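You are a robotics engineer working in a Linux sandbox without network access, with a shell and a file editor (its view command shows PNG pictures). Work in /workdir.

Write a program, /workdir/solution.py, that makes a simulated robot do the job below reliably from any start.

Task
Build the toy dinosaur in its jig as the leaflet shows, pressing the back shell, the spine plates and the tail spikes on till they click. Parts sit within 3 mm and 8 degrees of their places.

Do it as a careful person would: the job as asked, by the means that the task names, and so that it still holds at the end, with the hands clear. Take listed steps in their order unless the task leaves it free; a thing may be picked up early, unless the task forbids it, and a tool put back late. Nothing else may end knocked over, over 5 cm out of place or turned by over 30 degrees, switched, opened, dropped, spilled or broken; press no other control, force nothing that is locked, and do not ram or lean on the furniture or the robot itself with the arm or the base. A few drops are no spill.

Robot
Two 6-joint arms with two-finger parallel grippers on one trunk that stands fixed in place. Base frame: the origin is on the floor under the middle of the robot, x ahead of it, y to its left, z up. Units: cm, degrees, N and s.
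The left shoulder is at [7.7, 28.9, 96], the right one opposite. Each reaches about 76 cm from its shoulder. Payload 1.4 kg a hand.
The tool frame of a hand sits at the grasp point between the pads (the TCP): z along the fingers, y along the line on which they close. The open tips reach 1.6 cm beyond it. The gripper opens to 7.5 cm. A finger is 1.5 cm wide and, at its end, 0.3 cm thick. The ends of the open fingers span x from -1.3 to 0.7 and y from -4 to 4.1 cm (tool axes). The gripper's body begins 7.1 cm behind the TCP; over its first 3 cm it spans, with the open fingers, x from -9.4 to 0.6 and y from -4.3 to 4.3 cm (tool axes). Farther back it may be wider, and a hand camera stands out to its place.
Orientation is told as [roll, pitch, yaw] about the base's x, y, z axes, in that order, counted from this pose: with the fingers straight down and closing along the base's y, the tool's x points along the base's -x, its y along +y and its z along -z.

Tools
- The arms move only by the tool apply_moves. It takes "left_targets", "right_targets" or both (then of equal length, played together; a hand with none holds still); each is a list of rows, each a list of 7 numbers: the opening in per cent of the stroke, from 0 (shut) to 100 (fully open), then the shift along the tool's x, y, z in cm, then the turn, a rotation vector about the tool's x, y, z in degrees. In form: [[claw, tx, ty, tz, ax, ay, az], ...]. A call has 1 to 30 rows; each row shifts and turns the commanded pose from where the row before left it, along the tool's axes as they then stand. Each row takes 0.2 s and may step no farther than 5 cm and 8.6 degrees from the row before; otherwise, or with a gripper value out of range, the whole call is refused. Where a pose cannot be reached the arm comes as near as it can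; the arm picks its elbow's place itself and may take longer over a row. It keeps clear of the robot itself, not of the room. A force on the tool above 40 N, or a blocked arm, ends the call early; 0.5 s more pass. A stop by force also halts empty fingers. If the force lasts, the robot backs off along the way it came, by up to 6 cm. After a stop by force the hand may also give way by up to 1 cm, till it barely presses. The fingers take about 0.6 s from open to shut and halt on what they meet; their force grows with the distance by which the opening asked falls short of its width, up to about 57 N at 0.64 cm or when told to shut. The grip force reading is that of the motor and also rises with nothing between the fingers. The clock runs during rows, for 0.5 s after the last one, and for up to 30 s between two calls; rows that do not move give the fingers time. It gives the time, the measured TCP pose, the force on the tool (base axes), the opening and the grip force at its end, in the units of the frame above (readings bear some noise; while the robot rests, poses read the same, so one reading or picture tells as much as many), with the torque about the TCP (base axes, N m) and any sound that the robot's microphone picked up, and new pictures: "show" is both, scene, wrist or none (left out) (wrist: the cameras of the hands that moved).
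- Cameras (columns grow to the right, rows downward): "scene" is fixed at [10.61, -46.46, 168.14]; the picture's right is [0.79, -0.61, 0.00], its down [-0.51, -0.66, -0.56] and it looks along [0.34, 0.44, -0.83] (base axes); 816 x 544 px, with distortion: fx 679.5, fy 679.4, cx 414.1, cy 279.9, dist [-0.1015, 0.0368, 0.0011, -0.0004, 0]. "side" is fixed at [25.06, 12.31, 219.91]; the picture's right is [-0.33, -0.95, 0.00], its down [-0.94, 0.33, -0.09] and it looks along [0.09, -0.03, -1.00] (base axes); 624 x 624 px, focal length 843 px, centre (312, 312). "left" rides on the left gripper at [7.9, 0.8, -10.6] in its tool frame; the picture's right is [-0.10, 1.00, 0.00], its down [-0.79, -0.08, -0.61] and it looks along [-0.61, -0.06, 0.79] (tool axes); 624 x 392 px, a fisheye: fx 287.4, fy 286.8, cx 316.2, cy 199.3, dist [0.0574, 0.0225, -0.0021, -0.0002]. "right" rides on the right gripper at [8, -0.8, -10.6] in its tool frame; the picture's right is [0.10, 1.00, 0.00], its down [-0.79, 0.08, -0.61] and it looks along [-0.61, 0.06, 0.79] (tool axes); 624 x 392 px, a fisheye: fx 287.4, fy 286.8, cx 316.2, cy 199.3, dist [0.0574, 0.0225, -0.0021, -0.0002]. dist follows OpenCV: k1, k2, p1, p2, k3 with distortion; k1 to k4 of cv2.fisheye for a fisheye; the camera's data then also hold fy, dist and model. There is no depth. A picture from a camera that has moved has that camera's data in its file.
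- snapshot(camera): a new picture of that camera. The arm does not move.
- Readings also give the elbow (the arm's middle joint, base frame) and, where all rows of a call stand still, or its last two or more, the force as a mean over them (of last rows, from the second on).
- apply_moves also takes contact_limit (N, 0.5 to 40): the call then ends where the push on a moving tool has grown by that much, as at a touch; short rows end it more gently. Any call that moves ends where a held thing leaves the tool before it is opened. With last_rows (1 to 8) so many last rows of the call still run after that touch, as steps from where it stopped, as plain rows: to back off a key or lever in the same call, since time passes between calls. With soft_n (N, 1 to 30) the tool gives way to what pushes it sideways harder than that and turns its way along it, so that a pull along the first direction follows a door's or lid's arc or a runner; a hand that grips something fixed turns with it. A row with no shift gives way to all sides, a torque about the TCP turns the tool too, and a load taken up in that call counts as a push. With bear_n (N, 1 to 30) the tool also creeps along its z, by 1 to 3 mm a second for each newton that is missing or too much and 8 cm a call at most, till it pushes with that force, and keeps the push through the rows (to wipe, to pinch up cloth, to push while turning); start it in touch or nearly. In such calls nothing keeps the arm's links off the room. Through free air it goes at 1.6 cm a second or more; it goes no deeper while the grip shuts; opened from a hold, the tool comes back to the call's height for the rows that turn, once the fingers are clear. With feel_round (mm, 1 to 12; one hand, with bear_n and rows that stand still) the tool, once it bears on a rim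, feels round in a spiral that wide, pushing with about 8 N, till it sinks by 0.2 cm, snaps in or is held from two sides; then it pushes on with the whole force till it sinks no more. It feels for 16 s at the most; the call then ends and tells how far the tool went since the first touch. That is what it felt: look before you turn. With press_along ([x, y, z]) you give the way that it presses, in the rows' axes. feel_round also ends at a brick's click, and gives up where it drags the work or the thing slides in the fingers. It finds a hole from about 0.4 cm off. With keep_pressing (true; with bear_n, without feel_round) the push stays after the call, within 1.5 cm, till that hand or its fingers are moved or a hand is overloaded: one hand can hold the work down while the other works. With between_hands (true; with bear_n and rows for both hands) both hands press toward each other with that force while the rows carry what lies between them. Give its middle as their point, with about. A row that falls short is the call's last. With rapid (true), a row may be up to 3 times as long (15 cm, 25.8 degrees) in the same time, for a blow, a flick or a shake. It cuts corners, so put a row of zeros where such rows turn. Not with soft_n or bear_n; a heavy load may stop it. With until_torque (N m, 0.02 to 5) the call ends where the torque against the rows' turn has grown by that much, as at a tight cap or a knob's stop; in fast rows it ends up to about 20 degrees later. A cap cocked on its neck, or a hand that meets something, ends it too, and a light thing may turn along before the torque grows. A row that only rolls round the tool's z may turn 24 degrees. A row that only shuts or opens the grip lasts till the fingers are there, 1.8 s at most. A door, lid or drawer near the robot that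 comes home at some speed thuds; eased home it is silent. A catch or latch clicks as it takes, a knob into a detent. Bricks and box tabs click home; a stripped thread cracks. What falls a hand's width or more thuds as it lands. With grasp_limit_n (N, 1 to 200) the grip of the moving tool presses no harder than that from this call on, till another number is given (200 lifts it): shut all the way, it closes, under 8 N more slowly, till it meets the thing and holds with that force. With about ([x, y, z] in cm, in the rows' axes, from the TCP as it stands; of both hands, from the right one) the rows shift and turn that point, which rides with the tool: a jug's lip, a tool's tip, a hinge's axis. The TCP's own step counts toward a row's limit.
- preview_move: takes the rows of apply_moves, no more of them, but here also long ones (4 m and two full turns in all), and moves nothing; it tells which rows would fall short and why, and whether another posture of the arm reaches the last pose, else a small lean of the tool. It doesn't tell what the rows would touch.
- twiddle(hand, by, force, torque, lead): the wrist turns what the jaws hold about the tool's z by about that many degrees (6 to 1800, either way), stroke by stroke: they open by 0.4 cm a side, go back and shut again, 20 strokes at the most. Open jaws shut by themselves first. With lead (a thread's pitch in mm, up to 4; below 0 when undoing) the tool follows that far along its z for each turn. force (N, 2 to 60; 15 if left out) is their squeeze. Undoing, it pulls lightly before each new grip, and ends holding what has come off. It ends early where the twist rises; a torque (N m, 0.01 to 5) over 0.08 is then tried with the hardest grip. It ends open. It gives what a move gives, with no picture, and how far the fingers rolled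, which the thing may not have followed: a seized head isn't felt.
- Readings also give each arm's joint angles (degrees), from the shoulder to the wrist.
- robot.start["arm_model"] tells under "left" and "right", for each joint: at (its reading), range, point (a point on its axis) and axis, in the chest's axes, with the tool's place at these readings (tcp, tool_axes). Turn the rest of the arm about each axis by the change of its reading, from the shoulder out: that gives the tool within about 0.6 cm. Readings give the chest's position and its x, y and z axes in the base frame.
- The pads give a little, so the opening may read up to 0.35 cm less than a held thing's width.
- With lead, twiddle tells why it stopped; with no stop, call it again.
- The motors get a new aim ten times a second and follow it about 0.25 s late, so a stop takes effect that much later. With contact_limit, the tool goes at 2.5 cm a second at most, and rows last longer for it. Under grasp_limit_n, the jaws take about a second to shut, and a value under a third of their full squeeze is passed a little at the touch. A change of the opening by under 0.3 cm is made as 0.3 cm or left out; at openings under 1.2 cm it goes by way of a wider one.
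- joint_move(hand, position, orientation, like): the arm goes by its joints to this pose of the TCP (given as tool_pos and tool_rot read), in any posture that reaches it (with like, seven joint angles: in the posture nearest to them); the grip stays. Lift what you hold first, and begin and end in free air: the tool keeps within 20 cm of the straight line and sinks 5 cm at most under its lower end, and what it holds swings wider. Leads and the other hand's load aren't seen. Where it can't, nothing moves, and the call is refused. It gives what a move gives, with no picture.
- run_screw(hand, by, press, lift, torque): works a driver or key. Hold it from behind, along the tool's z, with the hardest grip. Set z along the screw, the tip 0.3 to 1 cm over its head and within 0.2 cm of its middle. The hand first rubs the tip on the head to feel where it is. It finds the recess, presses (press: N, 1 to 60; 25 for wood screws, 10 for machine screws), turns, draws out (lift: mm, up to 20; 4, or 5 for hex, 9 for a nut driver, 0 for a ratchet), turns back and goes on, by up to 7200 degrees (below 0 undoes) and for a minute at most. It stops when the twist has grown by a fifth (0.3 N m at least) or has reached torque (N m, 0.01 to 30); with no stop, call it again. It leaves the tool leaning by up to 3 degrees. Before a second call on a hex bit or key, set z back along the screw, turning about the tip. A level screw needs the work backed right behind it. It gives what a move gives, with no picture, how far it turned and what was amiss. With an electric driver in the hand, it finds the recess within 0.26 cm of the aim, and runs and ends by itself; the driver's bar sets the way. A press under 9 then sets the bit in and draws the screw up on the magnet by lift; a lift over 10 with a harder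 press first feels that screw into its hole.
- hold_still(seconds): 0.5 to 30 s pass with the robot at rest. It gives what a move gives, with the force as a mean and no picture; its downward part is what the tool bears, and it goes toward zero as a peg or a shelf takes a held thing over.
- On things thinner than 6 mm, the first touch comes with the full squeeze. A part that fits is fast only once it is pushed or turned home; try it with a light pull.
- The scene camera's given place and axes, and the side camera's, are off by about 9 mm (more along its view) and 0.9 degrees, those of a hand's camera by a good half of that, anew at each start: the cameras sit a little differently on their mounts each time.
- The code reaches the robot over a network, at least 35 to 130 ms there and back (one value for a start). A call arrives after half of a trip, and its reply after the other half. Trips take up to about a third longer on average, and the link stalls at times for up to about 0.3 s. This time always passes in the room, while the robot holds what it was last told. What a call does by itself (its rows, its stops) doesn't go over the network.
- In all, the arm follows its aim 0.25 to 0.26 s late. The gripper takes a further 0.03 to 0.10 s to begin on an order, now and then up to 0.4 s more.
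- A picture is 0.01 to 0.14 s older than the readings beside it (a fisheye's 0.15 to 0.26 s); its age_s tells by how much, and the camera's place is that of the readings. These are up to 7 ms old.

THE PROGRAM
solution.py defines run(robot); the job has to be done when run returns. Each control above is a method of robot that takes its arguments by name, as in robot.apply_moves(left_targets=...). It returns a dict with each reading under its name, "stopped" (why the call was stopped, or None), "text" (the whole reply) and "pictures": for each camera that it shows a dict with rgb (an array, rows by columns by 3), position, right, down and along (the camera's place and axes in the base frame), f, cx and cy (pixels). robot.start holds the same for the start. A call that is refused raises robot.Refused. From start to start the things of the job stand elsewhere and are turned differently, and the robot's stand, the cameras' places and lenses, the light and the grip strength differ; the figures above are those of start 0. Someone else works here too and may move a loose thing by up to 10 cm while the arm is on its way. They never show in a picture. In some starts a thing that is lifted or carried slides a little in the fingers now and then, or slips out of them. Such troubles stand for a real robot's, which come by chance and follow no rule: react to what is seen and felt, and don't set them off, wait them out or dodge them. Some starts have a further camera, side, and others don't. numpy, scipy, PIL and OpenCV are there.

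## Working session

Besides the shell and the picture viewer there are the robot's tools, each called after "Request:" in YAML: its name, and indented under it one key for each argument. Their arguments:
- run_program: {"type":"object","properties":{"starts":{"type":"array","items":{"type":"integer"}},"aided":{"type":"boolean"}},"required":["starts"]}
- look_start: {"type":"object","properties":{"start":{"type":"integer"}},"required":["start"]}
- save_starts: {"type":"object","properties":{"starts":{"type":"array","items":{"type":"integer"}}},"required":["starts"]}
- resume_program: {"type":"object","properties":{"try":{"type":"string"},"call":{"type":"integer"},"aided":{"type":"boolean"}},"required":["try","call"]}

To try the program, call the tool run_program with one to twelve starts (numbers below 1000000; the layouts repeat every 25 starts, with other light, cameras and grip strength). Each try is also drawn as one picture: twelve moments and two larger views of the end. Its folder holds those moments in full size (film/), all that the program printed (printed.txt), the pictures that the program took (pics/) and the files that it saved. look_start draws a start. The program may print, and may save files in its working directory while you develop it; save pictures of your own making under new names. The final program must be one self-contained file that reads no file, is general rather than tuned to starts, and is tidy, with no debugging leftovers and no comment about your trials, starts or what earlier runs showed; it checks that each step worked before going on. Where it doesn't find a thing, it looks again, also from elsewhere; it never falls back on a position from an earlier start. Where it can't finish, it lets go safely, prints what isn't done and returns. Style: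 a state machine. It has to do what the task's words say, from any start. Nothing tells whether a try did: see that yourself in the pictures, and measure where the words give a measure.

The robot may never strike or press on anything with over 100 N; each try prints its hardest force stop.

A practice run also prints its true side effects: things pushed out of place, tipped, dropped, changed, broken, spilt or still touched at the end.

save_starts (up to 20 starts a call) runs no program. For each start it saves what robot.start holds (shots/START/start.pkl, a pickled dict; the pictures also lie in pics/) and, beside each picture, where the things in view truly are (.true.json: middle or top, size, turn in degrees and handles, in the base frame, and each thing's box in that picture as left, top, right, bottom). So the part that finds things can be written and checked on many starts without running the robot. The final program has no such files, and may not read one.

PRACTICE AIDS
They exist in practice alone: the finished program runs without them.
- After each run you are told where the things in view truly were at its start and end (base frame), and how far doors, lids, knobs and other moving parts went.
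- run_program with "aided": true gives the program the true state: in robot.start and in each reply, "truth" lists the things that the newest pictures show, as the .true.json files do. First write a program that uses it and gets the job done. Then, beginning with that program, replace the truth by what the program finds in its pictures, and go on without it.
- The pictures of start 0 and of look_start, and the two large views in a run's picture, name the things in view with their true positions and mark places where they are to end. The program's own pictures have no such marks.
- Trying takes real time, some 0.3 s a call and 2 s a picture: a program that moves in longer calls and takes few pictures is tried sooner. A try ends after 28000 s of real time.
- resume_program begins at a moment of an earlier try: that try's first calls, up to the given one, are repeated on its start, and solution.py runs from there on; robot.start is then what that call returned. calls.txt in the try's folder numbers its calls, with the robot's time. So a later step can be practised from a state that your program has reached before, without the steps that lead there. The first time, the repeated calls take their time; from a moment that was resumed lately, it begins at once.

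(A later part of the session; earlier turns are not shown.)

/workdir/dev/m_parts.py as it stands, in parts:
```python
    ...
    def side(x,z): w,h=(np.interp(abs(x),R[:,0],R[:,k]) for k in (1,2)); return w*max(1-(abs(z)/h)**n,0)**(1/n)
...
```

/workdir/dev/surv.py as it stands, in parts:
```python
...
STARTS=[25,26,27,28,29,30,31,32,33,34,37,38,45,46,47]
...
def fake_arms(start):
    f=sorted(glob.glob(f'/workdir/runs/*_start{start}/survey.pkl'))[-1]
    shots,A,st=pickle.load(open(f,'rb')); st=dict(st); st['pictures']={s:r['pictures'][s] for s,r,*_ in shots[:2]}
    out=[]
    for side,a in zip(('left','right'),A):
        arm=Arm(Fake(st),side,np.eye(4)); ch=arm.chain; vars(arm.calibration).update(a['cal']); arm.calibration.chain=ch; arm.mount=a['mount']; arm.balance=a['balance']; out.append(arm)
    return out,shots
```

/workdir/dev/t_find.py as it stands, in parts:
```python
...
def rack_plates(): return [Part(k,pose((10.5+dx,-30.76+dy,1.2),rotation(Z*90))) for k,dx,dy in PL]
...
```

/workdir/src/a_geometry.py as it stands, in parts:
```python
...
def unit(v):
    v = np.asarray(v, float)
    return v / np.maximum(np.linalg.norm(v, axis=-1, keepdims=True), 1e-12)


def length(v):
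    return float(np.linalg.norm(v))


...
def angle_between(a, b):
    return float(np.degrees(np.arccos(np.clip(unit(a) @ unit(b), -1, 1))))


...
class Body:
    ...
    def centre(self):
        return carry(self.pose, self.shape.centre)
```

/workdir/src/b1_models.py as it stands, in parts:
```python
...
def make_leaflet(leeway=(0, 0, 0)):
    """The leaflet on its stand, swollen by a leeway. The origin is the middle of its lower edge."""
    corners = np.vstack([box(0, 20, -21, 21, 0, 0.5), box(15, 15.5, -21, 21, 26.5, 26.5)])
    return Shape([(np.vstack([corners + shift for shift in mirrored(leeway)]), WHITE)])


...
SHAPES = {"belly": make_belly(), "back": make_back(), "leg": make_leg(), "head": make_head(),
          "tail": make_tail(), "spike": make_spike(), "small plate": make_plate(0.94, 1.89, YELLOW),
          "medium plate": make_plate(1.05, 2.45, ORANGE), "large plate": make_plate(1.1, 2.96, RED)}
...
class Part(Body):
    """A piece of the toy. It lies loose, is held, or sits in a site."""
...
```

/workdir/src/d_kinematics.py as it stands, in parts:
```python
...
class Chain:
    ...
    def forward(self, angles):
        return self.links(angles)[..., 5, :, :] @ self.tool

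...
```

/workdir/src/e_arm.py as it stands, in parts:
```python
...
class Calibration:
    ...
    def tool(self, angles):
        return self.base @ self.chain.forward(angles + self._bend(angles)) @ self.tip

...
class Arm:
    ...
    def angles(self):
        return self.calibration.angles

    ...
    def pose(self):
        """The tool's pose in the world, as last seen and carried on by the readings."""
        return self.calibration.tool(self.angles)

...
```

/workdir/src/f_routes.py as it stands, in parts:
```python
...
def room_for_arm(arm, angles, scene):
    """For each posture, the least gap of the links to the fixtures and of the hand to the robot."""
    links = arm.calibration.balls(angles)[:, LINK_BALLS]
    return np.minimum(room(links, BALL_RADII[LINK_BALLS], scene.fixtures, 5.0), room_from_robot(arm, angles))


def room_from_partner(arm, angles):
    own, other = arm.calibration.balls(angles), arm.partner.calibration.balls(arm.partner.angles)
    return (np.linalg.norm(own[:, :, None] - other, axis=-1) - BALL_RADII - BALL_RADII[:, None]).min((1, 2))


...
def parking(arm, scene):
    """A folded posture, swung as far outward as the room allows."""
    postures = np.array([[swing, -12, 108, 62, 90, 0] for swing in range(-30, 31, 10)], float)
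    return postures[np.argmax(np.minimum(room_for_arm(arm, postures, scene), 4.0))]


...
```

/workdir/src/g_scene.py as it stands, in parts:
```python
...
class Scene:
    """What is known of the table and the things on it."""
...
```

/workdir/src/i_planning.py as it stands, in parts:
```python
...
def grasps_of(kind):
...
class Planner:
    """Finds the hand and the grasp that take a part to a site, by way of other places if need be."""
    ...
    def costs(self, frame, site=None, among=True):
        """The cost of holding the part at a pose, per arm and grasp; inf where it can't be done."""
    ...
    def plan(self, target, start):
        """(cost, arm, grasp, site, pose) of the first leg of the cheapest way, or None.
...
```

```bash
cd /workdir && cat src/g_scene.py src/h_finding.py src/i_planning.py
```

```text
# ---------------------------------------------------------------- the scene

def neutral_balance(rgb):
    """The colour cast of a picture, judged by its nearly grey parts."""
    rgb = rgb[::3, ::3].reshape(-1, 3).astype(float)
    colours, cast = chroma(rgb[(rgb.mean(1) > 90) & (rgb.mean(1) < 235)]), np.zeros(2)
    for radius in (0.2, 0.12, 0.07, 0.05):
        near = np.linalg.norm(colours - cast, axis=1) < radius
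        if near.sum() > 50:
            cast = np.median(colours[near], 0)
    return cast


def rough_jig_position(pictures, bench):
    """Where the jig's origin lies in the base frame, roughly, by the colours of mat and jig."""
    cell, height = 0.5, 72.8
    ground = flat(np.mgrid[0:90:cell, -95:95:cell].reshape(2, -1).T, height)
    patch = flat(np.mgrid[-22:22:cell, -54:46:cell].reshape(2, -1).T, 0)
    painted = first_hit(bench, 500 * Z, unit(patch - 500 * Z))[1].reshape(88, 200)
    score = 0
    for picture in pictures:
        view = View(picture, camera_pose(picture), neutral_balance(picture["rgb"]))
        pixels = view.project(ground).reshape(180, 380, 2)
        colours = view.sample(pixels)
        seen = view.contains(pixels) & (colours.mean(2) > 70)
        for paint, weight in ((MAT, 1), (BLUE, 3)):
            match = ((paint_match(colours, paint) - 0.3) * seen).astype(np.float32)
            score += weight * cv2.matchTemplate(match, (painted == paint) - np.float32(0.3), cv2.TM_CCORR)
    x, y = np.unravel_index(np.argmax(score), score.shape)
    return np.array([x * cell + 22, y * cell - 95 + 54, height])


def leaflet_pose(views):
    """The pose that puts the leaflet's dark picture, seen from above, where the views show it."""
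    def on_page(*rows):
        spots = np.vstack([np.linspace(*row) for row in rows])
        return np.c_[0.5 * spots[:, 1], -spots[:, 0], 0.866 * spots[:, 1]]

    dark = on_page(((1.5, 2.8), (18.7, 2.8), 8), ((1.5, 7.5), (18.7, 7.5), 8), ((-16.8, 5.9), (-4.5, 2.6), 5),
                   ((1.4, 4), (1.4, 6.5), 3), ((18.8, 4), (18.8, 6.5), 3))
    light = on_page(((1.5, 1.8), (18.7, 1.8), 8), ((1.5, 8.5), (18.7, 8.5), 8), ((-16.8, 4.4), (-6, 1.8), 5),
                    ((0.4, 4), (0.4, 6.5), 3), ((19.8, 4), (19.8, 6.5), 3))
    shades = [np.where(v.open_pixels, np.log(v.image.mean(2) + 10), np.nan).astype(np.float32) for v in views]
    best = np.array([22.0, 0, 0])
    for span in ((9, 14, 12), (1, 1.2, 2)):
        tries = best + np.array(list(itertools.product(*map(np.linspace, -np.array(span), span, (25, 31, 11)))))
        frames = np.array([pose((x, y, TABLE_Z), rotation(Z * yaw)) for x, y, yaw in tries])
        score = 0
        for view, shade in zip(views, shades):
            a, b = (cv2.remap(shade, view.project(carry(frames, points)).astype(np.float32), None,
                              cv2.INTER_NEAREST, borderValue=np.nan) for points in (light, dark))
            score += np.nansum(np.clip(a - b, -0.5, 0.5), axis=1)
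        best = tries[np.argmax(score)]
    return frames[np.argmax(score)] if score.max() > 12 else None


class Scene:
    """What is known of the table and the things on it."""

    def __init__(self):
        self.bench = make_bench()
        self.leaflet = Body(make_leaflet((4.5, 6, 0)), pose((20, -2, TABLE_Z)), "leaflet")
        self.fixtures = [self.leaflet, WALL, TRAY]
        self.parts = []
        self.steps = make_steps()
        self.sites = [*itertools.chain(*self.steps), *make_rack_slots()]

    def bodies(self, *without):
        return [*self.bench, *self.fixtures, *(part for part in self.parts if part not in without)]

    def missing(self):
        return [kind for kind, count in COUNTS.items() if sum(part.name == kind for part in self.parts) < count]

    def overlaps(self, part):
        skin = carry(part.pose, part.shape.skin)
        return any(other.shape.clearance(carry(inverse(other.pose), skin), 0).min() < -0.35
                   for other in self.bodies(part) if other is not self.bench[1])

    def ground(self, points):
        """The height of the table or the bench under each point."""
        eye = 2000 * Z
        rays = unit(np.atleast_2d(points) - eye)
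        return np.maximum(eye[2] + rays[:, 2] * first_hit(self.bench, eye, rays)[0], TABLE_Z).round(1)

    def resting(self, part):
        """The nearest poses in which a part lies flat, one for each level under it."""
        down = max((part.pose[:3, :3] @ unit(d) for d in RESTS[part.name]), key=lambda d: -d[2])
        frame = twisted(part.pose, np.r_[0, 0, 0, turn_onto(down, -Z)], part.centre)
        skin, bottom = carry(frame, part.shape.skin), carry(frame, part.shape.corners)[:, 2].min()
        return [shifted(frame, Z * (h - bottom)) for h in np.unique(self.ground(skin[skin[:, 2] < bottom + 0.5]))]

    def measure(self, part, views, reaches=(8, 4), most=150):
        """Fits a loose part to the views. Returns how well they bear that out."""
        pairs, bodies, rests = [(v, part) for v in views if v.faces(part)], self.bodies(), self.resting(part)
        part.prior = (blend(rests[0], rests[-1], 0.5), stiffness([1, 1, 0.5 if len(rests) > 1 else 0.2], [5, 5, 15]))
        outlines = fit(pairs, [part], bodies, reaches, most)
        part.lies_flat = False
        for rest in self.resting(part):
            twist = twist_between(part.pose, rest, part.pivot)
            if abs(twist[2]) < 0.3 and length(twist[3:]) < 3.5:
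                part.prior, part.lies_flat = (rest, stiffness([1, 1, 0.015], [0.4, 0.4, 15])), True
                outlines = fit(pairs, [part], bodies, (5, 3), most)
                break
        return support(outlines)

    def locate(self, view, bodies):
        """Fits the view to the bench. Returns how well the picture bears that out."""
        pairs, start = [(view, body) for body in self.bench], view.pose
        spread = np.sqrt(np.diag(np.linalg.inv(view.prior[1])))
        if spread.max() < 0.5:
            quality = support(fit(pairs, [view], bodies, (8, 4)))
            if quality > 0.45:
                return quality
        view.pose = start
        pan_onto(view, self.bench, bodies, 50)
        return support(fit(pairs, [view], bodies, (20, 10, 5, 4)))

    def look(self, arm):
        view, bodies = arm.view(), self.bodies(arm.held)
        if arm.held is not None:
            view.riders.append(Body(arm.held.shape, inverse(arm.mount) @ arm.grasp))
        view.quality = self.locate(view, bodies)
        if view.quality > 0.45:
            arm.calibration.learn(view.pose @ inverse(arm.mount), view.covariance)
        return view

    def balance_colours(self, arm, view):
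        """Sets a camera's colour balance by the mat in one of its pictures."""
        points = flat(np.mgrid[-16:15:1.5, -46:38:1.5].reshape(2, -1).T)
        pixels = view.project(points)
        seen = view.contains(pixels) & (first_hit(self.bench + view.blockers, view.eye, unit(points - view.eye))[1] == MAT)
        arm.balance = arm.balance + np.median(chroma(view.sample(pixels[None, seen])[0]), 0) - MAT_CHROMA


# ---------------------------------------------------------------- finding parts

class Search:
    """Explains the coloured patches in some views by the parts that are still missing."""

    def __init__(self, scene, views):
        self.scene, self.views = scene, views
        self.backdrops = {view: self.backdrop(view) for view in views}
        self.evidence = functools.cache(self.evidence)

    def backdrop(self, view):
        """Masks of where a view shows the table's working area, the white things on it, and the mat."""
        rays = view.rays(np.mgrid[1:view.size[0]:3, 1:view.size[1]:3].T.reshape(-1, 2))
        _, paint, which = first_hit([self.scene.leaflet, *self.scene.bench], view.eye, rays)
        x, y, _ = (view.eye + rays * (2 - view.eye[2]) / np.minimum(rays[:, 2:], -1e-3)).T
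        x0, x1, y0, y1 = TABLE_EDGES
        masks = (x < x0) | (x > x1) | (y < y0) | (y > y1) | (which == 0), paint == WHITE, paint == MAT
        away, white, mat = (cv2.dilate(cv2.resize(np.uint8(mask).reshape(-1, (view.size[0] + 1) // 3), tuple(view.size)),
                                       np.ones((5, 5))) > 0 for mask in masks)
        return view.open_pixels & ~away, white, mat

    def evidence(self, view, paint):
        """Per pixel: 1 if it shows the paint and no known part does, -1 if surely not, else 0."""
        area, white, mat = self.backdrops[view]
        shows = view.paints == paint
        if paint == CREAM:
            shows |= (view.paints == GLARE) & mat & ~white
        shows = cv2.morphologyEx(np.uint8(shows), cv2.MORPH_OPEN, np.ones((3, 3))) > 0
        parts = [part for part in self.scene.parts if part.pose is not None and view.faces(part, 200)]
        known = cv2.dilate(view.covered_by([part for part in parts if part.paint == paint]), np.ones((5, 5))) > 0
        hidden = white | (view.covered_by(parts) > 0) | (view.paints == GLARE)
        if paint == CREAM:
            hidden |= mat & (view.paints != MAT)
        return np.select([~area | known, shows, hidden], [0, 1, 0], -1).astype(np.float32)

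    def patches(self, paint, least_area):
        """(view, pixel, area in square cm) of the unexplained patches of a paint, the plainest first."""
        found = []
        for view in self.views:
            evidence = self.evidence(view, paint)
            count, labels, stats, middles = cv2.connectedComponentsWithStats(np.uint8(evidence > 0))
            cut = np.bincount(labels[cv2.erode(np.abs(evidence), np.ones((3, 3))) == 0], minlength=count)
            for size, middle, cut_off in list(zip(stats[:, 4], middles, cut))[1:]:
                distance = length(view.on_level(middle, 1) - view.eye)
                area = size * (distance / view.focal[0]) ** 2
                if size > 25 and distance < 50 and least_area < area < 160:
                    found.append((distance * (1 + 0.5 * cut_off / size ** 0.5), view, middle, area))
        return [patch[1:] for patch in sorted(found, key=lambda patch: patch[0])]

    def guesses(self, view, pixel, kind):
        """(score, pose) of a part's resting poses whose silhouette best fits a patch."""
        shape, ground = SHAPES[kind], self.scene.ground(view.on_level(pixel, 1))[0]
        zoom = min(1, 16 * length(view.on_level(pixel, 1) - view.eye) / (shape.radius * view.focal[0]))
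        warp = np.c_[np.eye(2) * zoom, 36 - pixel * zoom]
        evidence = cv2.warpAffine(cv2.GaussianBlur(self.evidence(view, shape.paints[0]), (0, 0), 0.4 / zoom), warp, (73, 73))
        found = []
        for down in RESTS[kind]:
            lying = turned(turn_onto(down, -Z)) @ pose(-shape.centre)
            height = ground - carry(lying, shape.corners)[:, 2].min()
            frames = np.array([turned(Z * yaw) @ lying for yaw in range(0, 360, 15)])
            silhouettes = (view.project(carry(frames, shape.corners) + view.on_level(pixel, height)) - pixel) * zoom + 23
            for frame, corners in zip(frames, silhouettes):
                inside = fill_silhouette(np.zeros((47, 47), np.float32), shape, corners)
                template = 1.7 * inside - 0.7 * cv2.dilate(inside, np.ones((5, 5)))
                _, score, _, spot = cv2.minMaxLoc(cv2.matchTemplate(evidence, template, cv2.TM_CCORR))
                centre = view.on_level(pixel + (np.array(spot) - 13) / zoom, height)
                found.append((score / np.abs(template).sum(), shifted(frame, centre)))
        return found

    def agreement(self, part):
        """How far the part's silhouette shows its paint in all the views, from -1 to 1."""
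        total = weight = 0
        for view in self.views:
            if view.faces(part):
                inside = self.evidence(view, part.paint)[cv2.erode(view.covered_by([part]), np.ones((3, 3))) > 0]
                total, weight = total + inside.sum(), weight + np.abs(inside).sum() + 0.05 * len(inside)
        return total / max(weight, 20)

    def candidates(self, view, pixel, kinds):
        """(score, part) for the likeliest explanations of a patch."""
        tried, found = [], []
        ranked = sorted(((score, kind, frame) for kind in kinds for score, frame in self.guesses(view, pixel, kind)),
                        key=lambda guess: -guess[0])
        for score, kind, frame in ranked:
            if score < max(0.25, ranked[0][0] - 0.15) or len(found) == 8:
                break
            if not any(kind == other and mismatch(kind, frame, done)[1] < 25 for other, done in tried):
                tried.append((kind, frame))
                part = Part(kind, frame)
                self.scene.measure(part, [view], (8, 4))
                quality = self.scene.measure(part, self.views, (10, 5))
                part.dbg = (score, quality, self.agreement(part))
                found.append((min(quality + 0.2, 1) * self.agreement(part) + 0.3 * (quality - 0.8), part))
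        return found

    def run(self):
        """Adds the parts that are found to the scene, the surest first, and returns them."""
        added, studied = [], {}
        for bar, paint in itertools.product((0.75, 0.6, 0.4), (GREEN, TEAL, YELLOW, ORANGE, RED, CREAM)):
            while kinds := [kind for kind in self.scene.missing() if SHAPES[kind].paints[0] == paint]:
                part = self.best(kinds, bar, studied)
                if part is None:
                    break
                self.scene.parts.append(part)
                self.evidence.cache_clear()
                added.append(part)
        return added

    def best(self, kinds, bar, studied):
        """A part of one of these kinds that explains some patch with a score over the bar."""
        for view, pixel, area in self.patches(SHAPES[kinds[0]].paints[0], 0.4):
            fitting = [kind for kind in kinds if 0.12 < area / SHAPES[kind].radius ** 2 < 6]
            key = view, *pixel, *fitting
            if key not in studied:
                studied[key] = self.candidates(view, pixel, fitting) if fitting else []
            for score, part in sorted(studied[key], key=lambda candidate: -candidate[0]):
                if score > bar and self.agreement(part) > bar and not self.scene.overlaps(part):
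                    part.score = score; part.rivals = [(p.name, round(s, 2)) for s, p in studied[key] if p is not part and (p.name != part.name or mismatch(p.name, p.pose, part.pose)[1] > 20)]
                    return part
        return None


# ---------------------------------------------------------------- grasps and plans

# Per kind of part, the ways to pinch it: (centre, closing axis, width, spots of the pad, penalty).
# A spot of the pad is given by its x and its distance from the fingertip.
DEEP, SHALLOW = [(-0.1, 0.65)], [(0, 0.35)]
CORNERS = [(0.22, 0.16), (-0.22, 0.16)]
PINCHES = {
    "belly": [((x, 0, -0.6), Y, 5.4, DEEP, 0.15 * abs(x)) for x in (0, -1.5, 1.5)],
    "back": [((x, 0, 0.7), Y, 5.35, [(-0.1, 0.45)], 0.2 * abs(x)) for x in (0, -1, 1, -2.5, 2.5)],
    "leg": [((0.885, 0, 4.2), Y, 2.58, DEEP, 0), ((0.51, 0, 4.4), X, 2.52, SHALLOW, 0.5),
            *(((0.84, 0, 3.0), rotation(Z * angle) @ X, width, DEEP, 2.0)
              for angle, width in ((0, 1.7), (30, 2.0), (-30, 2.0), (90, 2.3)))],
    "head": [((2.9, 0, 1.3), Y, 1.95, DEEP, 0), ((1.2, 0, 1.3), Y, 2.2, DEEP, 0.4), ((4.9, 0, 1.12), Y, 2.14, SHALLOW, 0.8),
             ((4.6, 0, 1.12), Z, 2.2, DEEP, 2.0)],
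    "tail": [((3.0, 0, 1.1), Y, 2.1, DEEP, 0), ((5.2, 0, 0.9), Y, 1.85, DEEP, 0.4), ((8.4, 0, 0.95), Y, 3.19, SHALLOW, 0.8),
             ((8.4, 0, 0.72), Z, 1.45, DEEP, 2.0)],
    "spike": [((0, 0, 0.68), Y, 1.2, SHALLOW, 0)],
    **{kind: [((0, 0, 1.05), Y, 0.5, DEEP, 0), ((0, 0, 0.466 * high[2]), X, 2 * high[0], SHALLOW + CORNERS, 1.5)]
       for kind in PLATES for high in [SHAPES[kind].bounds[1]]}}
FINGER_GAP = 0.45
HOVER = 2.5
REGRASP_COST = 4.0


class Grasp:
    """The tool's pose in a part's frame, and the width of the part there."""

    def __init__(self, frame, width, centre, penalty=0.0):
        self.frame, self.width, self.centre, self.penalty = frame, width, np.asarray(centre, float), penalty
        self.opening = min(max(width + 2 * FINGER_GAP, 1.5), STROKE)


@functools.cache
def grasps_of(kind):
    found, shape = [], SHAPES[kind]
    for centre, axis, width, spots, penalty in PINCHES[kind]:
        approach = -Z if abs(axis[2]) < 0.5 else X
        for (x, bite), way, tilt in itertools.product(spots, (1, -1), np.arange(0, 360, 7.5)):
            y, z = way * axis, rotation(axis * tilt) @ approach
            frame = pose(centre, np.c_[np.cross(y, z), y, z]) @ pose((-x, 0, bite - FINGER_LEVELS[0][0]))
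            finger = FINGER_POINTS + Y * width / 2
            points = carry(frame, np.vstack([finger, finger * [1, -1, 1], PALM_POINTS]))
            if shape.clearance(points, 0).min() > -0.13:
                found.append(Grasp(frame, width, centre, penalty + 2 * max(0.3 - bite, 0)))
    return found


def way_up(tool):
    """The steepest way out that lies in the plane of the pads."""
    return unit(Z - tool[2, 1] * tool[:3, 1])


def hover_height(part, frame, grasp, site):
    """How far above its place the hand stands clear, with or without the part."""
    tool = frame @ grasp.frame
    sunk = carry(frame, part.shape.corners)[:, 2].max() - carry(tool, FINGER_POINTS)[:, 2].min()
    return max(sunk, 0 if site is None else site.depth) + HOVER


class Planner:
    """Finds the hand and the grasp that take a part to a site, by way of other places if need be."""

    def __init__(self, scene, arms, part):
        self.scene, self.arms, self.part = scene, arms, part
        self.grasps = list(grasps_of(part.name))

    def costs(self, frame, site=None, among=True):
        """The cost of holding the part at a pose, per arm and grasp; inf where it can't be done."""
        tools = frame @ np.array([grasp.frame for grasp in self.grasps])
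        lean, skew = np.degrees(np.arccos(np.clip(-tools[:, 2, 2], -1, 1))), np.degrees(np.arcsin(np.abs(tools[:, 2, 1]) - 1e-9))
        costs = np.where(among & (lean < 62) & (skew < 25), (lean / 45) ** 2 + (skew / 12) ** 2, np.inf) + np.zeros((2, 1))
        bodies = self.scene.bodies(self.part) + [Body(self.part.shape, frame)]
        for arm, cost in zip(self.arms, costs):
            for height in (0, 1):
                live = np.nonzero(np.isfinite(cost))[0]
                if len(live):
                    frames = [shifted(tools[k], height * way_up(tools[k]) * hover_height(self.part, frame, self.grasps[k], site))
                              for k in live]
                    cost[live] += reach(arm, np.array(frames), self.scene)[1] * (1.5 - height)
            for k in np.nonzero(np.isfinite(cost))[0]:
                cost[k] += self.grasps[k].penalty + self.tightness(arm, tools[k], self.grasps[k], bodies)
        return costs

    def tightness(self, arm, tool, grasp, bodies):
        """The cost of the little room that the hand has at a grasp and on the way out of it."""
        points, needs = hand_points(arm, grasp.opening)
        lifts = way_up(tool) * np.array([0, 0.6, 1.3, 2.2, 3.4, 5])[:, None, None]
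        gap = room(carry(tool, points) + lifts, needs, bodies, 0.35).min()
        if gap > -0.1:
            shut = room(carry(tool, hand_points(arm, grasp.width)[0])[None], needs, bodies[:-1], 0.35)[0]
            gap = min(gap, shut)
        return np.inf if gap < -0.04 else 2 * (1 - gap / 0.35) ** 2

    def poses_in(self, site):
        yaws = range(0, 360, 15) if self.part.name == "spike" else None
        return [site.pose @ twin for twin in (twins(self.part.name) if yaws is None else (turned(Z * yaw) for yaw in yaws))]

    def stops(self, target):
        """(site, poses) of the places where the part may be set down on its way, the nearest first."""
        if self.part.name in PLATES:
            spare = [site for site in self.scene.sites if site.part is None and (site.host is None or site.host.done)
                     and site.kind in (None, *PLATES) and site.kind != self.part.name]
            return [(site, [frame]) for site in spare for frame in self.poses_in(site)]
        lying = turned(turn_onto(RESTS[self.part.name][0], -Z)) @ pose(-self.part.shape.centre)
        lying = shifted(lying, -Z * carry(lying, self.part.shape.corners)[:, 2].min())
        spots = np.array(list(itertools.product((-12.5, -10, -2, 4, 10.5), range(-44, 36, 4), [0])))
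        spots = spots[np.argsort(np.linalg.norm(spots - (self.part.centre + 2 * target.pose[:3, 3]) / 3, axis=1))]
        found, others = [], [body for body in self.scene.bodies(self.part) if body.name != "mat"]
        for spot in spots:
            frames = np.array([pose(spot, rotation(Z * yaw)) @ lying for yaw in range(0, 360, 30)])
            skins = carry(frames, self.part.shape.skin[::3])
            on_mat = ((skins[..., :2] > np.add(MAT_EDGES[::2], 0.8)) & (skins[..., :2] < np.add(MAT_EDGES[1::2], -0.8))).all((1, 2))
            free = room(skins + Z * 0.01, np.zeros(1), others, 0.8) >= 0.8
            found += [(None, [frame]) for frame in frames[on_mat & free]]
        return found

    def plan(self, target, start):
        """(cost, arm, grasp, site, pose) of the first leg of the cheapest way, or None.

        start holds the cost of taking the part up, per arm and grasp.
        """
        def leg(costs, site, frame, more=0.0):
            arm, grasp = np.unravel_index(np.argmin(start + costs), start.shape)
            return (start + costs).min() + more, self.arms[arm], self.grasps[grasp], site, frame

        if not np.isfinite(start).any():
            return None
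        frames = self.poses_in(target)
        ends = [self.costs(frame, target) for frame in frames]
        end = np.min(ends, axis=0)
        best = min((leg(costs, target, frame) for costs, frame in zip(ends, frames)), key=lambda way: way[0])
        bound = start.min() + end.min() + REGRASP_COST
        if best[0] > bound + 1:
            among = (start < start.min() + 3) | (end < end.min() + 3)
            stops, tried = self.stops(target), 0
            for site, (frame,) in stops:
                costs = self.costs(frame, site, among)
                best = min(best, leg(costs, site, frame, (costs + end).min() + REGRASP_COST), key=lambda way: way[0])
                tried += np.isfinite(best[0])
                if tried > 40:
                    break
            if not np.isfinite(best[0]) and np.isfinite(bound):
                stops = stops[::1 + len(stops) // 120]
                table = np.array([self.costs(frame, site) for site, (frame,) in stops])
                last = (table + end).min((1, 2))
                for (site, (frame,)), costs in zip(stops, table):
                    more = ((table + costs).min((1, 2)) + last).min() + 2 * REGRASP_COST
                    best = min(best, leg(costs, site, frame, more), key=lambda way: way[0])
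        return best if np.isfinite(best[0]) else None
```

```bash
cd /workdir && cat ex/zlog.py ex/e6.py ex/e4.py dev/lib.py dev/surv.py dev/t_find.py dev/truth.py dev/rep.py dev/mkscenes.py; ls runs
```

```text
# ---- development harness (not part of the final program)
import pickle, time, traceback, os
np.set_printoptions(precision=2, suppress=True, linewidth=200)
_run = run
class Recorder:
    def __init__(self, robot):
        self.robot, self.start, self.Refused = robot, robot.start, robot.Refused
        self.file = open('replies.pkl', 'wb'); self.n = 0; self.pics = 0; self.log = open('log.txt', 'w'); self.time = 0
        pickle.dump(robot.start, self.file)
    def __getattr__(self, name):
        def call(**kw):
            try: reply = getattr(self.robot, name)(**kw)
            except self.Refused as e:
                pickle.dump((name, kw, str(e)), self.file); note('REFUSED', name, str(e)[:200]); raise
            self.n += 1; self.pics += len(reply.get('pictures', {})); self.time = reply.get('time')
            slim = dict(reply); slim['pictures'] = {k: {a: (cv2.imencode('.png', b, [cv2.IMWRITE_PNG_COMPRESSION, 1])[1] if a == 'rgb' else b) for a, b in p.items()} for k, p in reply.get('pictures', {}).items()}
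            pickle.dump((name, kw, slim), self.file); self.file.flush()
            if reply.get('stopped') or reply.get('heard') or 'out of reach' in reply['text']:
                note('  !', name, reply.get('stopped'), reply.get('heard'), reply['text'][:reply['text'].find('time:')][:260].replace('\n', ' '))
            return reply
        return call
def note(*words):
    print('%d %.0fs' % (REC.n, REC.time or 0), *words, file=REC.log, flush=True)
def run(robot):
    global REC
    REC = Recorder(robot); t0 = time.time()
    try: _run(REC)
    except Exception: note(traceback.format_exc()); print(traceback.format_exc()[-600:])
    print('calls %d pics %d sim %.0f cpu %.0f wall %.0f' % (REC.n, REC.pics, REC.time or 0, time.process_time(), time.time() - t0))

import pickle,time
np.set_printoptions(precision=2,suppress=True,linewidth=170)
def run(robot):
    scene=Scene(); sides=('left','right'); t0=time.process_time()
    jig=mat_level([robot.start['pictures'][s] for s in sides],scene.bench); out=[]; msg='jig %s'%jig
    arms=[Arm(robot,s,pose(-jig)) for s in sides]
    for arm in arms:
        arm.balance=neutral_balance(robot.start['pictures'][arm.side]['rgb']); arm.resync(); arm.calibrate_mount(); arm.grip(STROKE)
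        v=scene.look(arm); b0=arm.balance; scene.balance_colours(arm,v); msg+=' | %.2f %s'%(v.quality,arm.balance-b0); out.append((arm.side,arm.reply,v.pose,v.riders,v.covariance,v.quality))
    PARK=np.array([-30,5,100,70,90,0.])
    msg+=' park %s'%travel(arms[1],PARK,scene.bodies())
    for arm,ys in zip(arms,((12,36),(-12,-36))):
        for x,y in ((-8,ys[0]),(14,ys[0]),(14,ys[1]),(-8,ys[1])):
            P=viewpoints(arm,np.array([x,y,0.]),29,scene.bodies())
            if not P: msg+=' none'; continue
            ok=travel(arm,P[0],scene.bodies()); b=arm.pose; v=scene.look(arm); out.append((arm.side,arm.reply,v.pose,v.riders,v.covariance,v.quality))
            msg+=' %s%.2f/%.1f'%('' if ok else 'X',v.quality,length(twist_between(b,arm.pose)[:3]))
        msg+=' park %s'%travel(arm,PARK,scene.bodies())
    print(msg,'cpu %.0f'%(time.process_time()-t0))
    pickle.dump(([(s,r,p,c,q) for s,r,p,_,c,q in out],[dict(mount=a.mount,balance=a.balance,cal=vars(a.calibration)|{'chain':None}) for a in arms],{k:v for k,v in robot.start.items() if k!='pictures'}),open('survey.pkl','wb'))
def run(robot):
    jig=np.array([36,9.75,72.8])
    arm=Arm(robot,'right',pose(-jig)); arm.balance=grey_balance(robot.start['pictures']['right']['rgb'])
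    left=Arm(robot,'left',pose(-jig)); left.follow([np.array([-30,5,100,70,90,0.])])
    arm.resync(); m0=arm.mount; arm.calibrate_mount(); print('mount',twist_between(m0,arm.mount))
    S=SHAPES['tail']; tail=part('tail',pose(np.array([25.2,-1.1,74.1])-jig,rotation(Z*-111))@pose(-S.centre),stiffness([.3,.3,.03],[.7,.7,3]))
    PL=[('small plate',0,5),('large plate',0,0),('medium plate',0,-5),('small plate',0,-10),('medium plate',-5.5,5),('small plate',-5.5,0),('small plate',-5.5,-5),('medium plate',-5.5,-10)]
    P=[part(k,pose((10.5+dx,-30.76+dy,1.2),rotation(Z*90)),stiffness(.03,1)) for k,dx,dy in PL]
    look(arm); p=P[4]
    G=p.pose@pose(Z*2.1)@DOWN; arm.opening=2.5
    goto(arm,shifted(G,Z*10)); look(arm,name='high'); goto(arm,shifted(G,Z*3.5)); look(arm,[p],'hover')
    G=p.pose@pose(Z*2.1)@DOWN
    for h in (1.5,.6): arm.step(shifted(G,Z*h))
    print(arm.settle(G,.07)); look(arm,[p],'at')
    arm.grip(0); print('width',arm.width,arm.reply['right_grasp_force']); look(arm,[p],'shut')
    arm.held=p; arm.grasp=inverse(arm.pose)@p.pose; print('grasp',twist_between(inverse(pose(Z*2.1)@DOWN),arm.grasp))
    for h in (.4,.8,1.5,4): arm.step(shifted(G,Z*h)); print(twist_between(shifted(G,Z*h),arm.pose),arm.reply['right_wrist_force'])
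    look(arm,name='lifted')
    seat=lambda:tail.pose@pose((TAIL_SLOTS[0][0],0,TAIL_SLOTS[0][1]))@turned(Z*180)
    goal=lambda h:shifted(seat(),Z*h)@inverse(arm.grasp)
    goto(arm,shifted(G,Z*9)); goto(arm,goal(7)); look(arm,[tail],'over'); arm.step(goal(2.5)); look(arm,[tail],'near')
    tip=carry(arm.grasp,(0,0,-.7))
    rel=lambda:twist_between(np.eye(4),inverse(seat())@arm.pose@arm.grasp,(0,0,-.7))+[0,0,-.7,0,0,0]
    for h in (1.6,1.2): arm.step(goal(h))
    print(arm.settle(goal(1.0),.05,.1,tip)); look(arm,[tail],'hover'); print(rel())
    for h in (1.0,.85,.7,.55,.4,.25,.1): arm.step(goal(h)); print(h,rel(),arm.reply['right_wrist_force'])
    look(arm,[tail],'touch'); print(rel())
    base=arm.command
    for f in (2,4,6,9,12,16,20):
        arm.follow([base+arm.pushing(-Z*f,tip)]*2); print(f,rel(),arm.reply['right_wrist_force'],[k for k in arm.reply if 'sound' in k or 'heard' in k],arm.reply['stopped'])
        if 'click' in arm.reply['text']: print(arm.reply['text'][-300:]); break
    look(arm,[tail],'pressed'); print(rel())
    arm.follow([base]); look(arm,[tail],'eased'); print(rel())
    arm.grip(2); arm.held=None; p.pose=seat(); p.hold=stiffness(.2,3); look(arm,[tail,p],'open'); arm.step(shifted(arm.pose,Z*3)); look(arm,[tail,p],'up'); print(twist_between(np.eye(4),inverse(seat())@p.pose))
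import sys,glob,pickle,os,json,time
sys.path.insert(0,'/workdir')
os.environ.setdefault('OMP_NUM_THREADS','1'); os.environ.setdefault('OPENBLAS_NUM_THREADS','1')
for _f in sorted(glob.glob('/workdir/src/*.py')): exec(compile(open(_f).read(),_f,'exec'))
from mont import mont
np.set_printoptions(precision=3,suppress=True,linewidth=170)
def campose(p):
    u,_,v=np.linalg.svd(np.array([p['right'],p['down'],p['along']]).T); return pose(p['position'],u@v)
def greyworld(rgb):
    c=chroma(rgb[::3,::3].astype(float)).reshape(-1,2); b=rgb[::3,::3].mean(2).ravel()
    c=c[(b>90)&(b<235)]; m=np.zeros(2)
    for r in (.2,.12,.07,.05):
        k=np.linalg.norm(c-m,axis=1)<r
        if k.sum()>50: m=np.median(c[k],0)
    return m
def draw(view,outlines,scale=3,box=None,found=False,gamma=.8):
    if box is None:
        P=np.vstack([view.project(carry(o.body.pose,o.points)) for o in outlines]); box=np.r_[P.min(0)-8,P.max(0)+8]
    x0,y0,x1,y1=np.clip(box,0,[624,392,624,392]).astype(int)
    im=(255*(view.image[y0:y1,x0:x1,::-1]/255)**gamma).astype(np.uint8)
    if scale>20: scale=scale/max(im.shape[:2])
    im=cv2.resize(im,None,fx=scale,fy=scale,interpolation=cv2.INTER_CUBIC)
    for o in outlines:
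        for p,s in zip(view.project(carry(o.body.pose,o.points)),o.support):
            q=((p-[x0,y0]+.5)*scale-.5)*16
            cv2.circle(im,(int(q[0]),int(q[1])),14,(255,255,0) if s>.3 else (0,0,255),-1,cv2.LINE_AA,4)
    return im
from truth import *
def survey(start):
    f=sorted(glob.glob(f'/workdir/runs/*_start{start}/survey.pkl'))[-1]
    shots,arms,st=pickle.load(open(f,'rb')); V=[]
    for side,r,p,c,q in shots:
        a=arms[side=='right']; v=View(r['pictures'][side],p,a['balance']); v.riders=gripper(inverse(a['mount']),r[side+'_width']); v.side=side; v.quality=q; v.covariance=c
        v.pivot=inverse(a['mount'])[:3,3]; v.prior=(p,np.linalg.inv(c)); V.append(v)
    return V,arms,st
STARTS=[25,26,27,28,29,30,31,32,33,34,37,38,45,46,47]
if __name__=='__main__':
    from plot import grid
    V,_,_=survey(int(sys.argv[1]))
    cv2.imwrite('/workdir/v/a.png',grid([v.image[:,:,::-1].clip(0,255).astype(np.uint8) for v in V[:9]],3))
class Fake:
    def __init__(s,start): s.start=start
def fake_arms(start):
    f=sorted(glob.glob(f'/workdir/runs/*_start{start}/survey.pkl'))[-1]
    shots,A,st=pickle.load(open(f,'rb')); st=dict(st); st['pictures']={s:r['pictures'][s] for s,r,*_ in shots[:2]}
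    out=[]
    for side,a in zip(('left','right'),A):
        arm=Arm(Fake(st),side,np.eye(4)); ch=arm.chain; vars(arm.calibration).update(a['cal']); arm.calibration.chain=ch; arm.mount=a['mount']; arm.balance=a['balance']; out.append(arm)
    return out,shots
from surv import *
def rack_plates(): return [Part(k,pose((10.5+dx,-30.76+dy,1.2),rotation(Z*90))) for k,dx,dy in PL]
def find(s,verbose=True):
    V=survey(s)[0]; t=time.time(); sc=Scene(); sc.leaflet.pose=leaflet_pose(V); sc.leaflet.shape=make_leaflet((.6,.6,0)); sc.parts=rack_plates()
    A=Search(sc,V).run(); T=true_bodies(s%25,True); msg=[]
    for p in A:
        c=[b for b in T if b.name==p.name]; m=''
        if c:
            b=min(c,key=lambda b:length(b.centre-p.centre)); d=length(b.centre-p.centre); a=mismatch(p.name,p.pose,b.pose)[1]
            m='%.2f/%.0f%s'%(d,a,'t%d'%b.tilt if b.tilt else '')
        else: m='(%.0f,%.0f)e%.0f'%(*p.centre[:2],np.degrees(np.arcsin(p.pose[2,2])))
        msg.append('%s%s %s s%.2f%s'%(p.name[:2],'' if p.lies_flat else '~',m,p.score,''.join(' R%s%.2f'%(n[:2],r) for n,r in p.rivals if r>p.score-.1)))
    print(s,'%.0fs'%(time.time()-t),'MISSING %s'%sc.missing() if sc.missing() else '',' | '.join(msg),flush=True)
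    return sc,V
if __name__=='__main__':
    for s in (map(int,sys.argv[1:]) if sys.argv[1:] else STARTS): find(s)
from ba import *
def things(start):
    seen={}
    for f in glob.glob(f'/workdir/shots/{start}/pics/*.true.json'):
        d=json.load(open(f))
        for t in (d if isinstance(d,list) else d.get('things',d)): seen[(t['name'],tuple(t['centre']))]=t
    return list(seen.values())
KIND={'back shell':'back','belly shell':'belly','dinosaur leg':'leg','dinosaur head':'head','dinosaur tail':'tail','small spine plate':'small plate','medium spine plate':'medium plate','large spine plate':'large plate'}
def jig_of(start):
    T=things(start); P=np.array([t['centre'] for t in T if 'plate' in t['name']])
    L=[t for t in T if t['name']=='large spine plate']
    if L: return np.array([L[0]['centre'][0]-10.5,L[0]['centre'][1]+30.75,72.8])
    return np.array([P[:,0].max()-10.5,P[:,1].max()-5+30.75,72.8])
if __name__=='__main__':
    for s in range(25):
        T=things(s); j=jig_of(s)
        print(s,j[:2],len(T),' '.join('%s(%.0f,%.0f%s)'%(KIND[t['name']][:2],t['centre'][0]-j[0],t['centre'][1]-j[1],' t%d'%t['tilt'] if t['tilt'] else '') for t in sorted(T,key=lambda t:t['name']) if 'plate' not in t['name']))
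PL=[('small plate',0,5),('large plate',0,0),('medium plate',0,-5),('small plate',0,-10),('medium plate',-5.5,5),('small plate',-5.5,0),('small plate',-5.5,-5),('medium plate',-5.5,-10)]
def true_bodies(start,tilted=False):
    j=jig_of(start); out=[]
    for t in things(start):
        k=KIND[t['name']]
        if t['tilt'] and not tilted: continue
        yaw=t['yaw']+dict(leg=90,head=180).get(k,0); S=SHAPES[k]
        b=Body(S,pose(np.array(t['centre'])-j,rotation(Z*yaw))@pose(-S.centre),k); b.tilt=t['tilt']; out.append(b)
    return out
def start_views(start):
    d=pickle.load(open(f'/workdir/shots/{start}/start.pkl','rb')); V=[]
    for side in ('left','right'):
        p=d['pictures'][side]; v=View(p,pose(-jig_of(start))@campose(p),greyworld(p['rgb'])); v.r=d; v.side=side; v.read=campose(p); v.prior=(v.pose.copy(),stiffness(1.5,4)); v.name=f'{start}{side[0]}'; V.append(v)
    mounts(V); return V
def render(v,bodies,stride=2):
    g=np.stack(np.meshgrid(np.arange(0,624,stride),np.arange(0,392,stride)),-1).astype(float)
    d,p,w=first_hit(bodies+v.blockers,v.eye,v.rays(g.reshape(-1,2)))
    p=p.reshape(g.shape[:2]); p[~v.contains(g)]=-2
    return d.reshape(g.shape[:2]),p,w.reshape(g.shape[:2])
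from lib import *
def replies(run):
    f=open(glob.glob(f'/workdir/runs/{run}/replies.pkl')[0],'rb'); st=pickle.load(f); out=[]
    while True:
        try: out.append(pickle.load(f))
        except EOFError: return st,out
from t_find import *
for s in map(int,sys.argv[1:]):
    sc,V=find(s); pickle.dump((sc.leaflet.pose,[(p.name,p.pose) for p in sc.parts[8:]]),open(f'scene{s}.pkl','wb'))
003_start0
004_start20
005_start20
006_start11
006_start7
007_start11
008_start11
009_start11
010_start11
010_start7
011_start11
012_start11
013_start25
013_start33
013_start37
013_start38
013_start45
013_start46
013_start47
014_start26
014_start27
014_start28
014_start29
014_start30
014_start31
014_start32
014_start34
014_start45
```

View /workdir/start0/pics/000_scene.png

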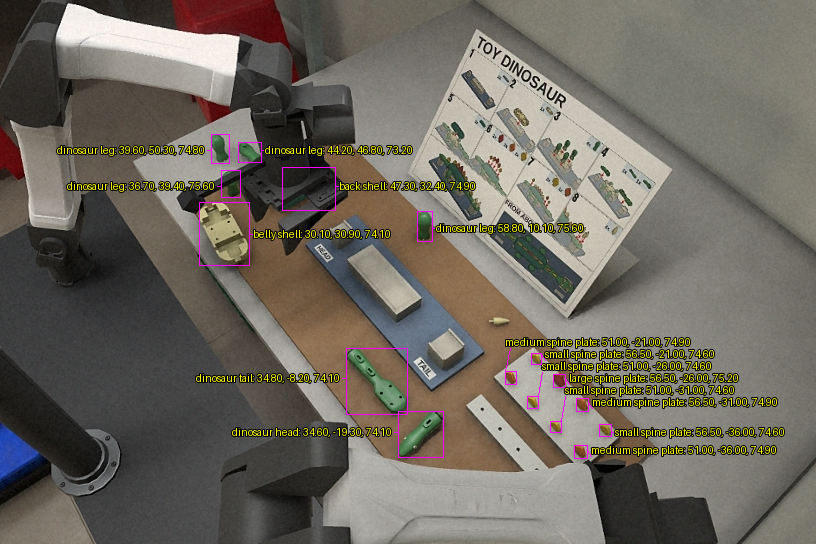

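```bash
cd /workdir/dev && python3 truth.py; ls ../runs/014_start26; cat plot.py
```

```text
0 [46.    4.75] 16 ba(1,28) be(-16,26) he(-11,-24) le(-2,42 t93) le(13,5) le(-6,46) le(-9,35) ta(-11,-13)
1 [41.    9.75] 16 ba(19,31 t3) be(-9,33) he(-12,-32) le(-16,35) le(-1,40) le(-13,13) le(14,10) ta(-17,-9)
2 [51.    4.75] 16 ba(12,36) be(0,25) he(-8,-45) le(-8,40) le(-13,15) le(11,3) le(-3,35) ta(-11,-13)
3 [36.   14.75] 16 ba(17,31 t10) be(-1,34) he(14,-20) le(-17,34) le(11,15) le(-4,21) le(-13,13) ta(-11,-13)
4 [41.   14.75] 16 ba(14,30) be(-11,46) he(8,-50 t7) le(-3,24) le(-14,5) le(-14,22) le(10,16) ta(12,-9)
5 [46.    9.75] 16 ba(17,32 t12) be(0,25) he(-13,-31) le(-16,23) le(-16,44) le(-10,13) le(14,9) ta(-11,-13)
6 [46.    4.75] 16 ba(14,33) be(-11,8) he(8,-50 t7) le(-17,31) le(-13,18) le(-4,40) le(-3,20) ta(-10,-15)
7 [51.   14.75] 16 ba(10,32) be(0,25) he(-6,-47 t3) le(-10,29) le(-10,8) le(-16,32) le(-13,19) ta(-14,-13)
8 [51.   14.75] 16 ba(19,28 t4) be(-7,25) he(-16,-26) le(-15,17) le(-13,7) le(-15,38) le(-6,42 t78) ta(-11,-13)
9 [36.   -0.25] 16 ba(3,45) be(14,33) he(-12,-18) le(8,21) le(12,22) le(11,9) le(11,3) ta(14,-28)
10 [36.   -0.25] 16 ba(12,29) be(1,35) he(-15,-23) le(-12,19) le(9,1) le(10,16) le(-12,29) ta(-14,-8)
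11 [36.    9.75] 16 ba(12,27) be(-11,12) he(-8,-32) le(0,30) le(-17,28) le(13,4) le(10,14) ta(-11,-11)
12 [46.    9.75] 16 ba(19,26 t4) be(0,25) he(20,-34) le(-12,23) le(-8,32) le(-8,42 t78) le(-12,9) ta(-11,-13)
13 [ 41.   -15.25] 16 ba(10,26) be(-16,15) he(-14,-29) le(-14,2) le(4,29) le(-12,42 t88) le(25,22) ta(-9,-16)
14 [41.   14.75] 16 ba(11,29) be(-1,30) he(-10,-38) le(-14,30) le(1,45) le(23,22) le(-14,14) ta(-16,-10)
15 [46.    9.75] 16 ba(18,24 t3) be(1,30) he(-16,-36) le(-1,42) le(-18,35) le(-16,21) le(-10,13) ta(-16,-12)
16 [46.   19.75] 16 ba(15,32) be(-2,30) he(-16,-26) le(-16,33) le(-13,9) le(23,21) le(-13,1) ta(-14,-14)
17 [51.    9.75] 16 ba(18,32 t4) be(0,25) he(-9,-44) le(-13,9) le(-2,44) le(-11,18) le(19,23) ta(-15,-8)
18 [36.    9.75] 16 ba(15,26) be(12,-0) he(-1,-48 t9) le(2,24) le(-19,36) le(-12,10) le(-5,21) ta(-11,-13)
19 [36.   19.75] 16 ba(20,31) be(-0,39 t8) he(30,-37) le(-9,11) le(-15,3) le(1,24) le(13,1) ta(-14,-15)
20 [36.   19.75] 16 ba(4,25) be(-12,29) he(-10,-44) le(-16,3) le(-2,36) le(-8,18) le(21,24) ta(-11,-13)
21 [51.    9.75] 16 ba(14,25) be(0,25) he(2,-49 t8) le(-6,19) le(-6,42 t78) le(7,36) le(-16,15) ta(11,-16)
22 [46.   19.75] 16 ba(11,24) be(-3,35) he(-6,-48 t90) le(24,27) le(-9,25) le(-14,8) le(-17,2) ta(-13,-12)
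23 [41.    4.75] 16 ba(13,22) be(-0,32) he(-7,-44) le(-10,17) le(3,19) le(-15,36) le(-4,45) ta(-9,-28)
24 [36.    9.75] 16 ba(-7,42 t4) be(0,25) he(-10,-44) le(-6,28) le(-15,21) le(-15,30) le(10,30) ta(10,-11)
calls.txt
film
film.png
log.txt
pics
printed.txt
replies.pkl
solution.py
survey.pkl
import numpy as np,cv2
def plot(series,w=520,h=200,title='',x=None,lim=None):
    im=np.full((h,w,3),255,np.uint8); S=[np.asarray(s,float) for s in series]
    lo,hi=lim or (min(np.nanmin(s) for s in S),max(np.nanmax(s) for s in S)); hi+=1e-9
    C=[(255,0,0),(0,0,255),(0,150,0),(0,140,255),(200,0,200),(0,0,0),(150,150,0)]
    f=lambda v:h-8-(v-lo)/(hi-lo)*(h-24)
    if lo<0<hi: cv2.line(im,(0,int(f(0))),(w,int(f(0))),(200,200,200))
    for s,c in zip(S,C):
        xs=np.arange(len(s)) if x is None else np.asarray(x,float); xs=6+(xs-xs.min())/(np.ptp(xs)+1e-9)*(w-12)
        cv2.polylines(im,[(np.c_[xs,f(s)]*16).astype(np.int32)],False,c,1,cv2.LINE_AA,4)
    cv2.putText(im,'%s [%.2f %.2f]'%(title,lo,hi),(4,12),0,.42,(0,0,0),1,cv2.LINE_AA); cv2.rectangle(im,(0,0),(w-1,h-1),(128,128,128)); return im
def grid(ims,n):
    ims=ims+[np.zeros_like(ims[0])]*(-len(ims)%n)
    return np.vstack([np.hstack(ims[i:i+n]) for i in range(0,len(ims),n)])
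```

```bash
cd /workdir/dev && cat > t_plan.py <<'E'
from t_find import *
def load(s):
    lp,parts=pickle.load(open(f'scene{s}.pkl','rb')); sc=Scene(); sc.leaflet.pose=lp; sc.leaflet.shape=make_leaflet((.6,.6,0))
    sc.parts=rack_plates()
    for p in sc.parts:
        site=min((x for x in sc.sites if x.name=='rack'),key=lambda x:length(x.pose[:3,3]-p.pose[:3,3])); p.site=site; site.part=p
    sc.parts+=[Part(k,f) for k,f in parts]
    for p in sc.parts:
        if p.name=='spike':
            z=p.pose[:3,2]; x=unit(-Z+z[2]*z); p.pose=pose(p.pose[:3,3],np.c_[x,np.cross(z,x),z])
    arms=fake_arms(s)[0]; arms[0].partner,arms[1].partner=arms[1],arms[0]
    for a in arms: a.calibration.angles=parking(a,sc); a.calibration.flaws[1]*=0
    return sc,arms
def desc(tool):
    return 'l%.0f'%angle_between(tool[:3,2],-Z)
def sim(s):
    sc,arms=load(s); out=[]; T=time.time(); moves=0
    for step in sc.steps:
        for site in step:
            loose=[p for p in sc.parts if p.name==site.kind and not (p.site and p.site.done)]
            if not loose: out.append('NONE '+site.kind); continue
            t=time.time(); plans=[]
            for p in loose:
                pl=Planner(sc,arms,p); st=pl.costs(p.pose,p.site); plans.append((st.min(),p))
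            p=min(plans,key=lambda x:x[0])[1]; msg=site.kind[:2]+':'
            for hop in range(4):
                pl=Planner(sc,arms,p); st=pl.costs(p.pose,p.site); w=pl.plan(site,st)
                if w is None: msg+='FAIL(%s %s)'%('nopick' if not np.isfinite(st).any() else 'noway',p.centre.round()[:2]); w=(0,None,None,site,site.pose)
                else: msg+='%s%.1f'%(w[1].side[0],w[0]); moves+=1
                if p.site: p.site.part=None
                p.pose,p.site=w[4],w[3]
                if w[3]: w[3].part=p
                if w[3] is site: site.done=True; break
                msg+='>'
            out.append(msg+('[%.0fs]'%(time.time()-t) if time.time()-t>5 else ''))
    print(s,'moves',moves,'%.0fs'%(time.time()-T),' '.join(out),flush=True)
if __name__=='__main__':
    for s in (map(int,sys.argv[1:]) if sys.argv[1:] else STARTS): sim(s)
E
python3 - <<'E'
from t_plan import *
sc,arms=load(26)
for a in arms: print(a.angles,a.pose[:3,3],room_for_arm(a,a.angles[None],sc),room_from_partner(a,a.angles[None]), a.chain.forward(a.angles)[:3,3])
print({k:len(grasps_of(k)) for k in SHAPES})
E
timeout 500 python3 t_plan.py 26
```

```text
[-30. -12. 108.  62.  90.   0.] [-12.468  33.748  28.674] [5.] [44.37] [ 28.883  43.202 101.291]
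[-30. -12. 108.  62.  90.   0.] [-12.646 -52.927  28.477] [5.] [44.37] [ 28.893 -43.217 101.292]
{'belly': 278, 'back': 464, 'leg': 492, 'head': 354, 'tail': 307, 'spike': 96, 'small plate': 384, 'medium plate': 384, 'large plate': 384}
26 moves 27 40s be:l0.0 le:l0.0 le:l5.3>l1.3 le:l0.4 le:l6.3>l1.3 he:r0.1 ta:l0.8 ba:l2.2 sm:r0.4 me:r0.7 la:r1.0 me:r1.5 sm:r1.7 sm:r0.1 me:r2.2 sm:r6.7>l2.7 sp:r11.0>l4.7 sp:r10.6>l4.8 sp:r12.9>l4.8 sp:r12.0>l4.9
```

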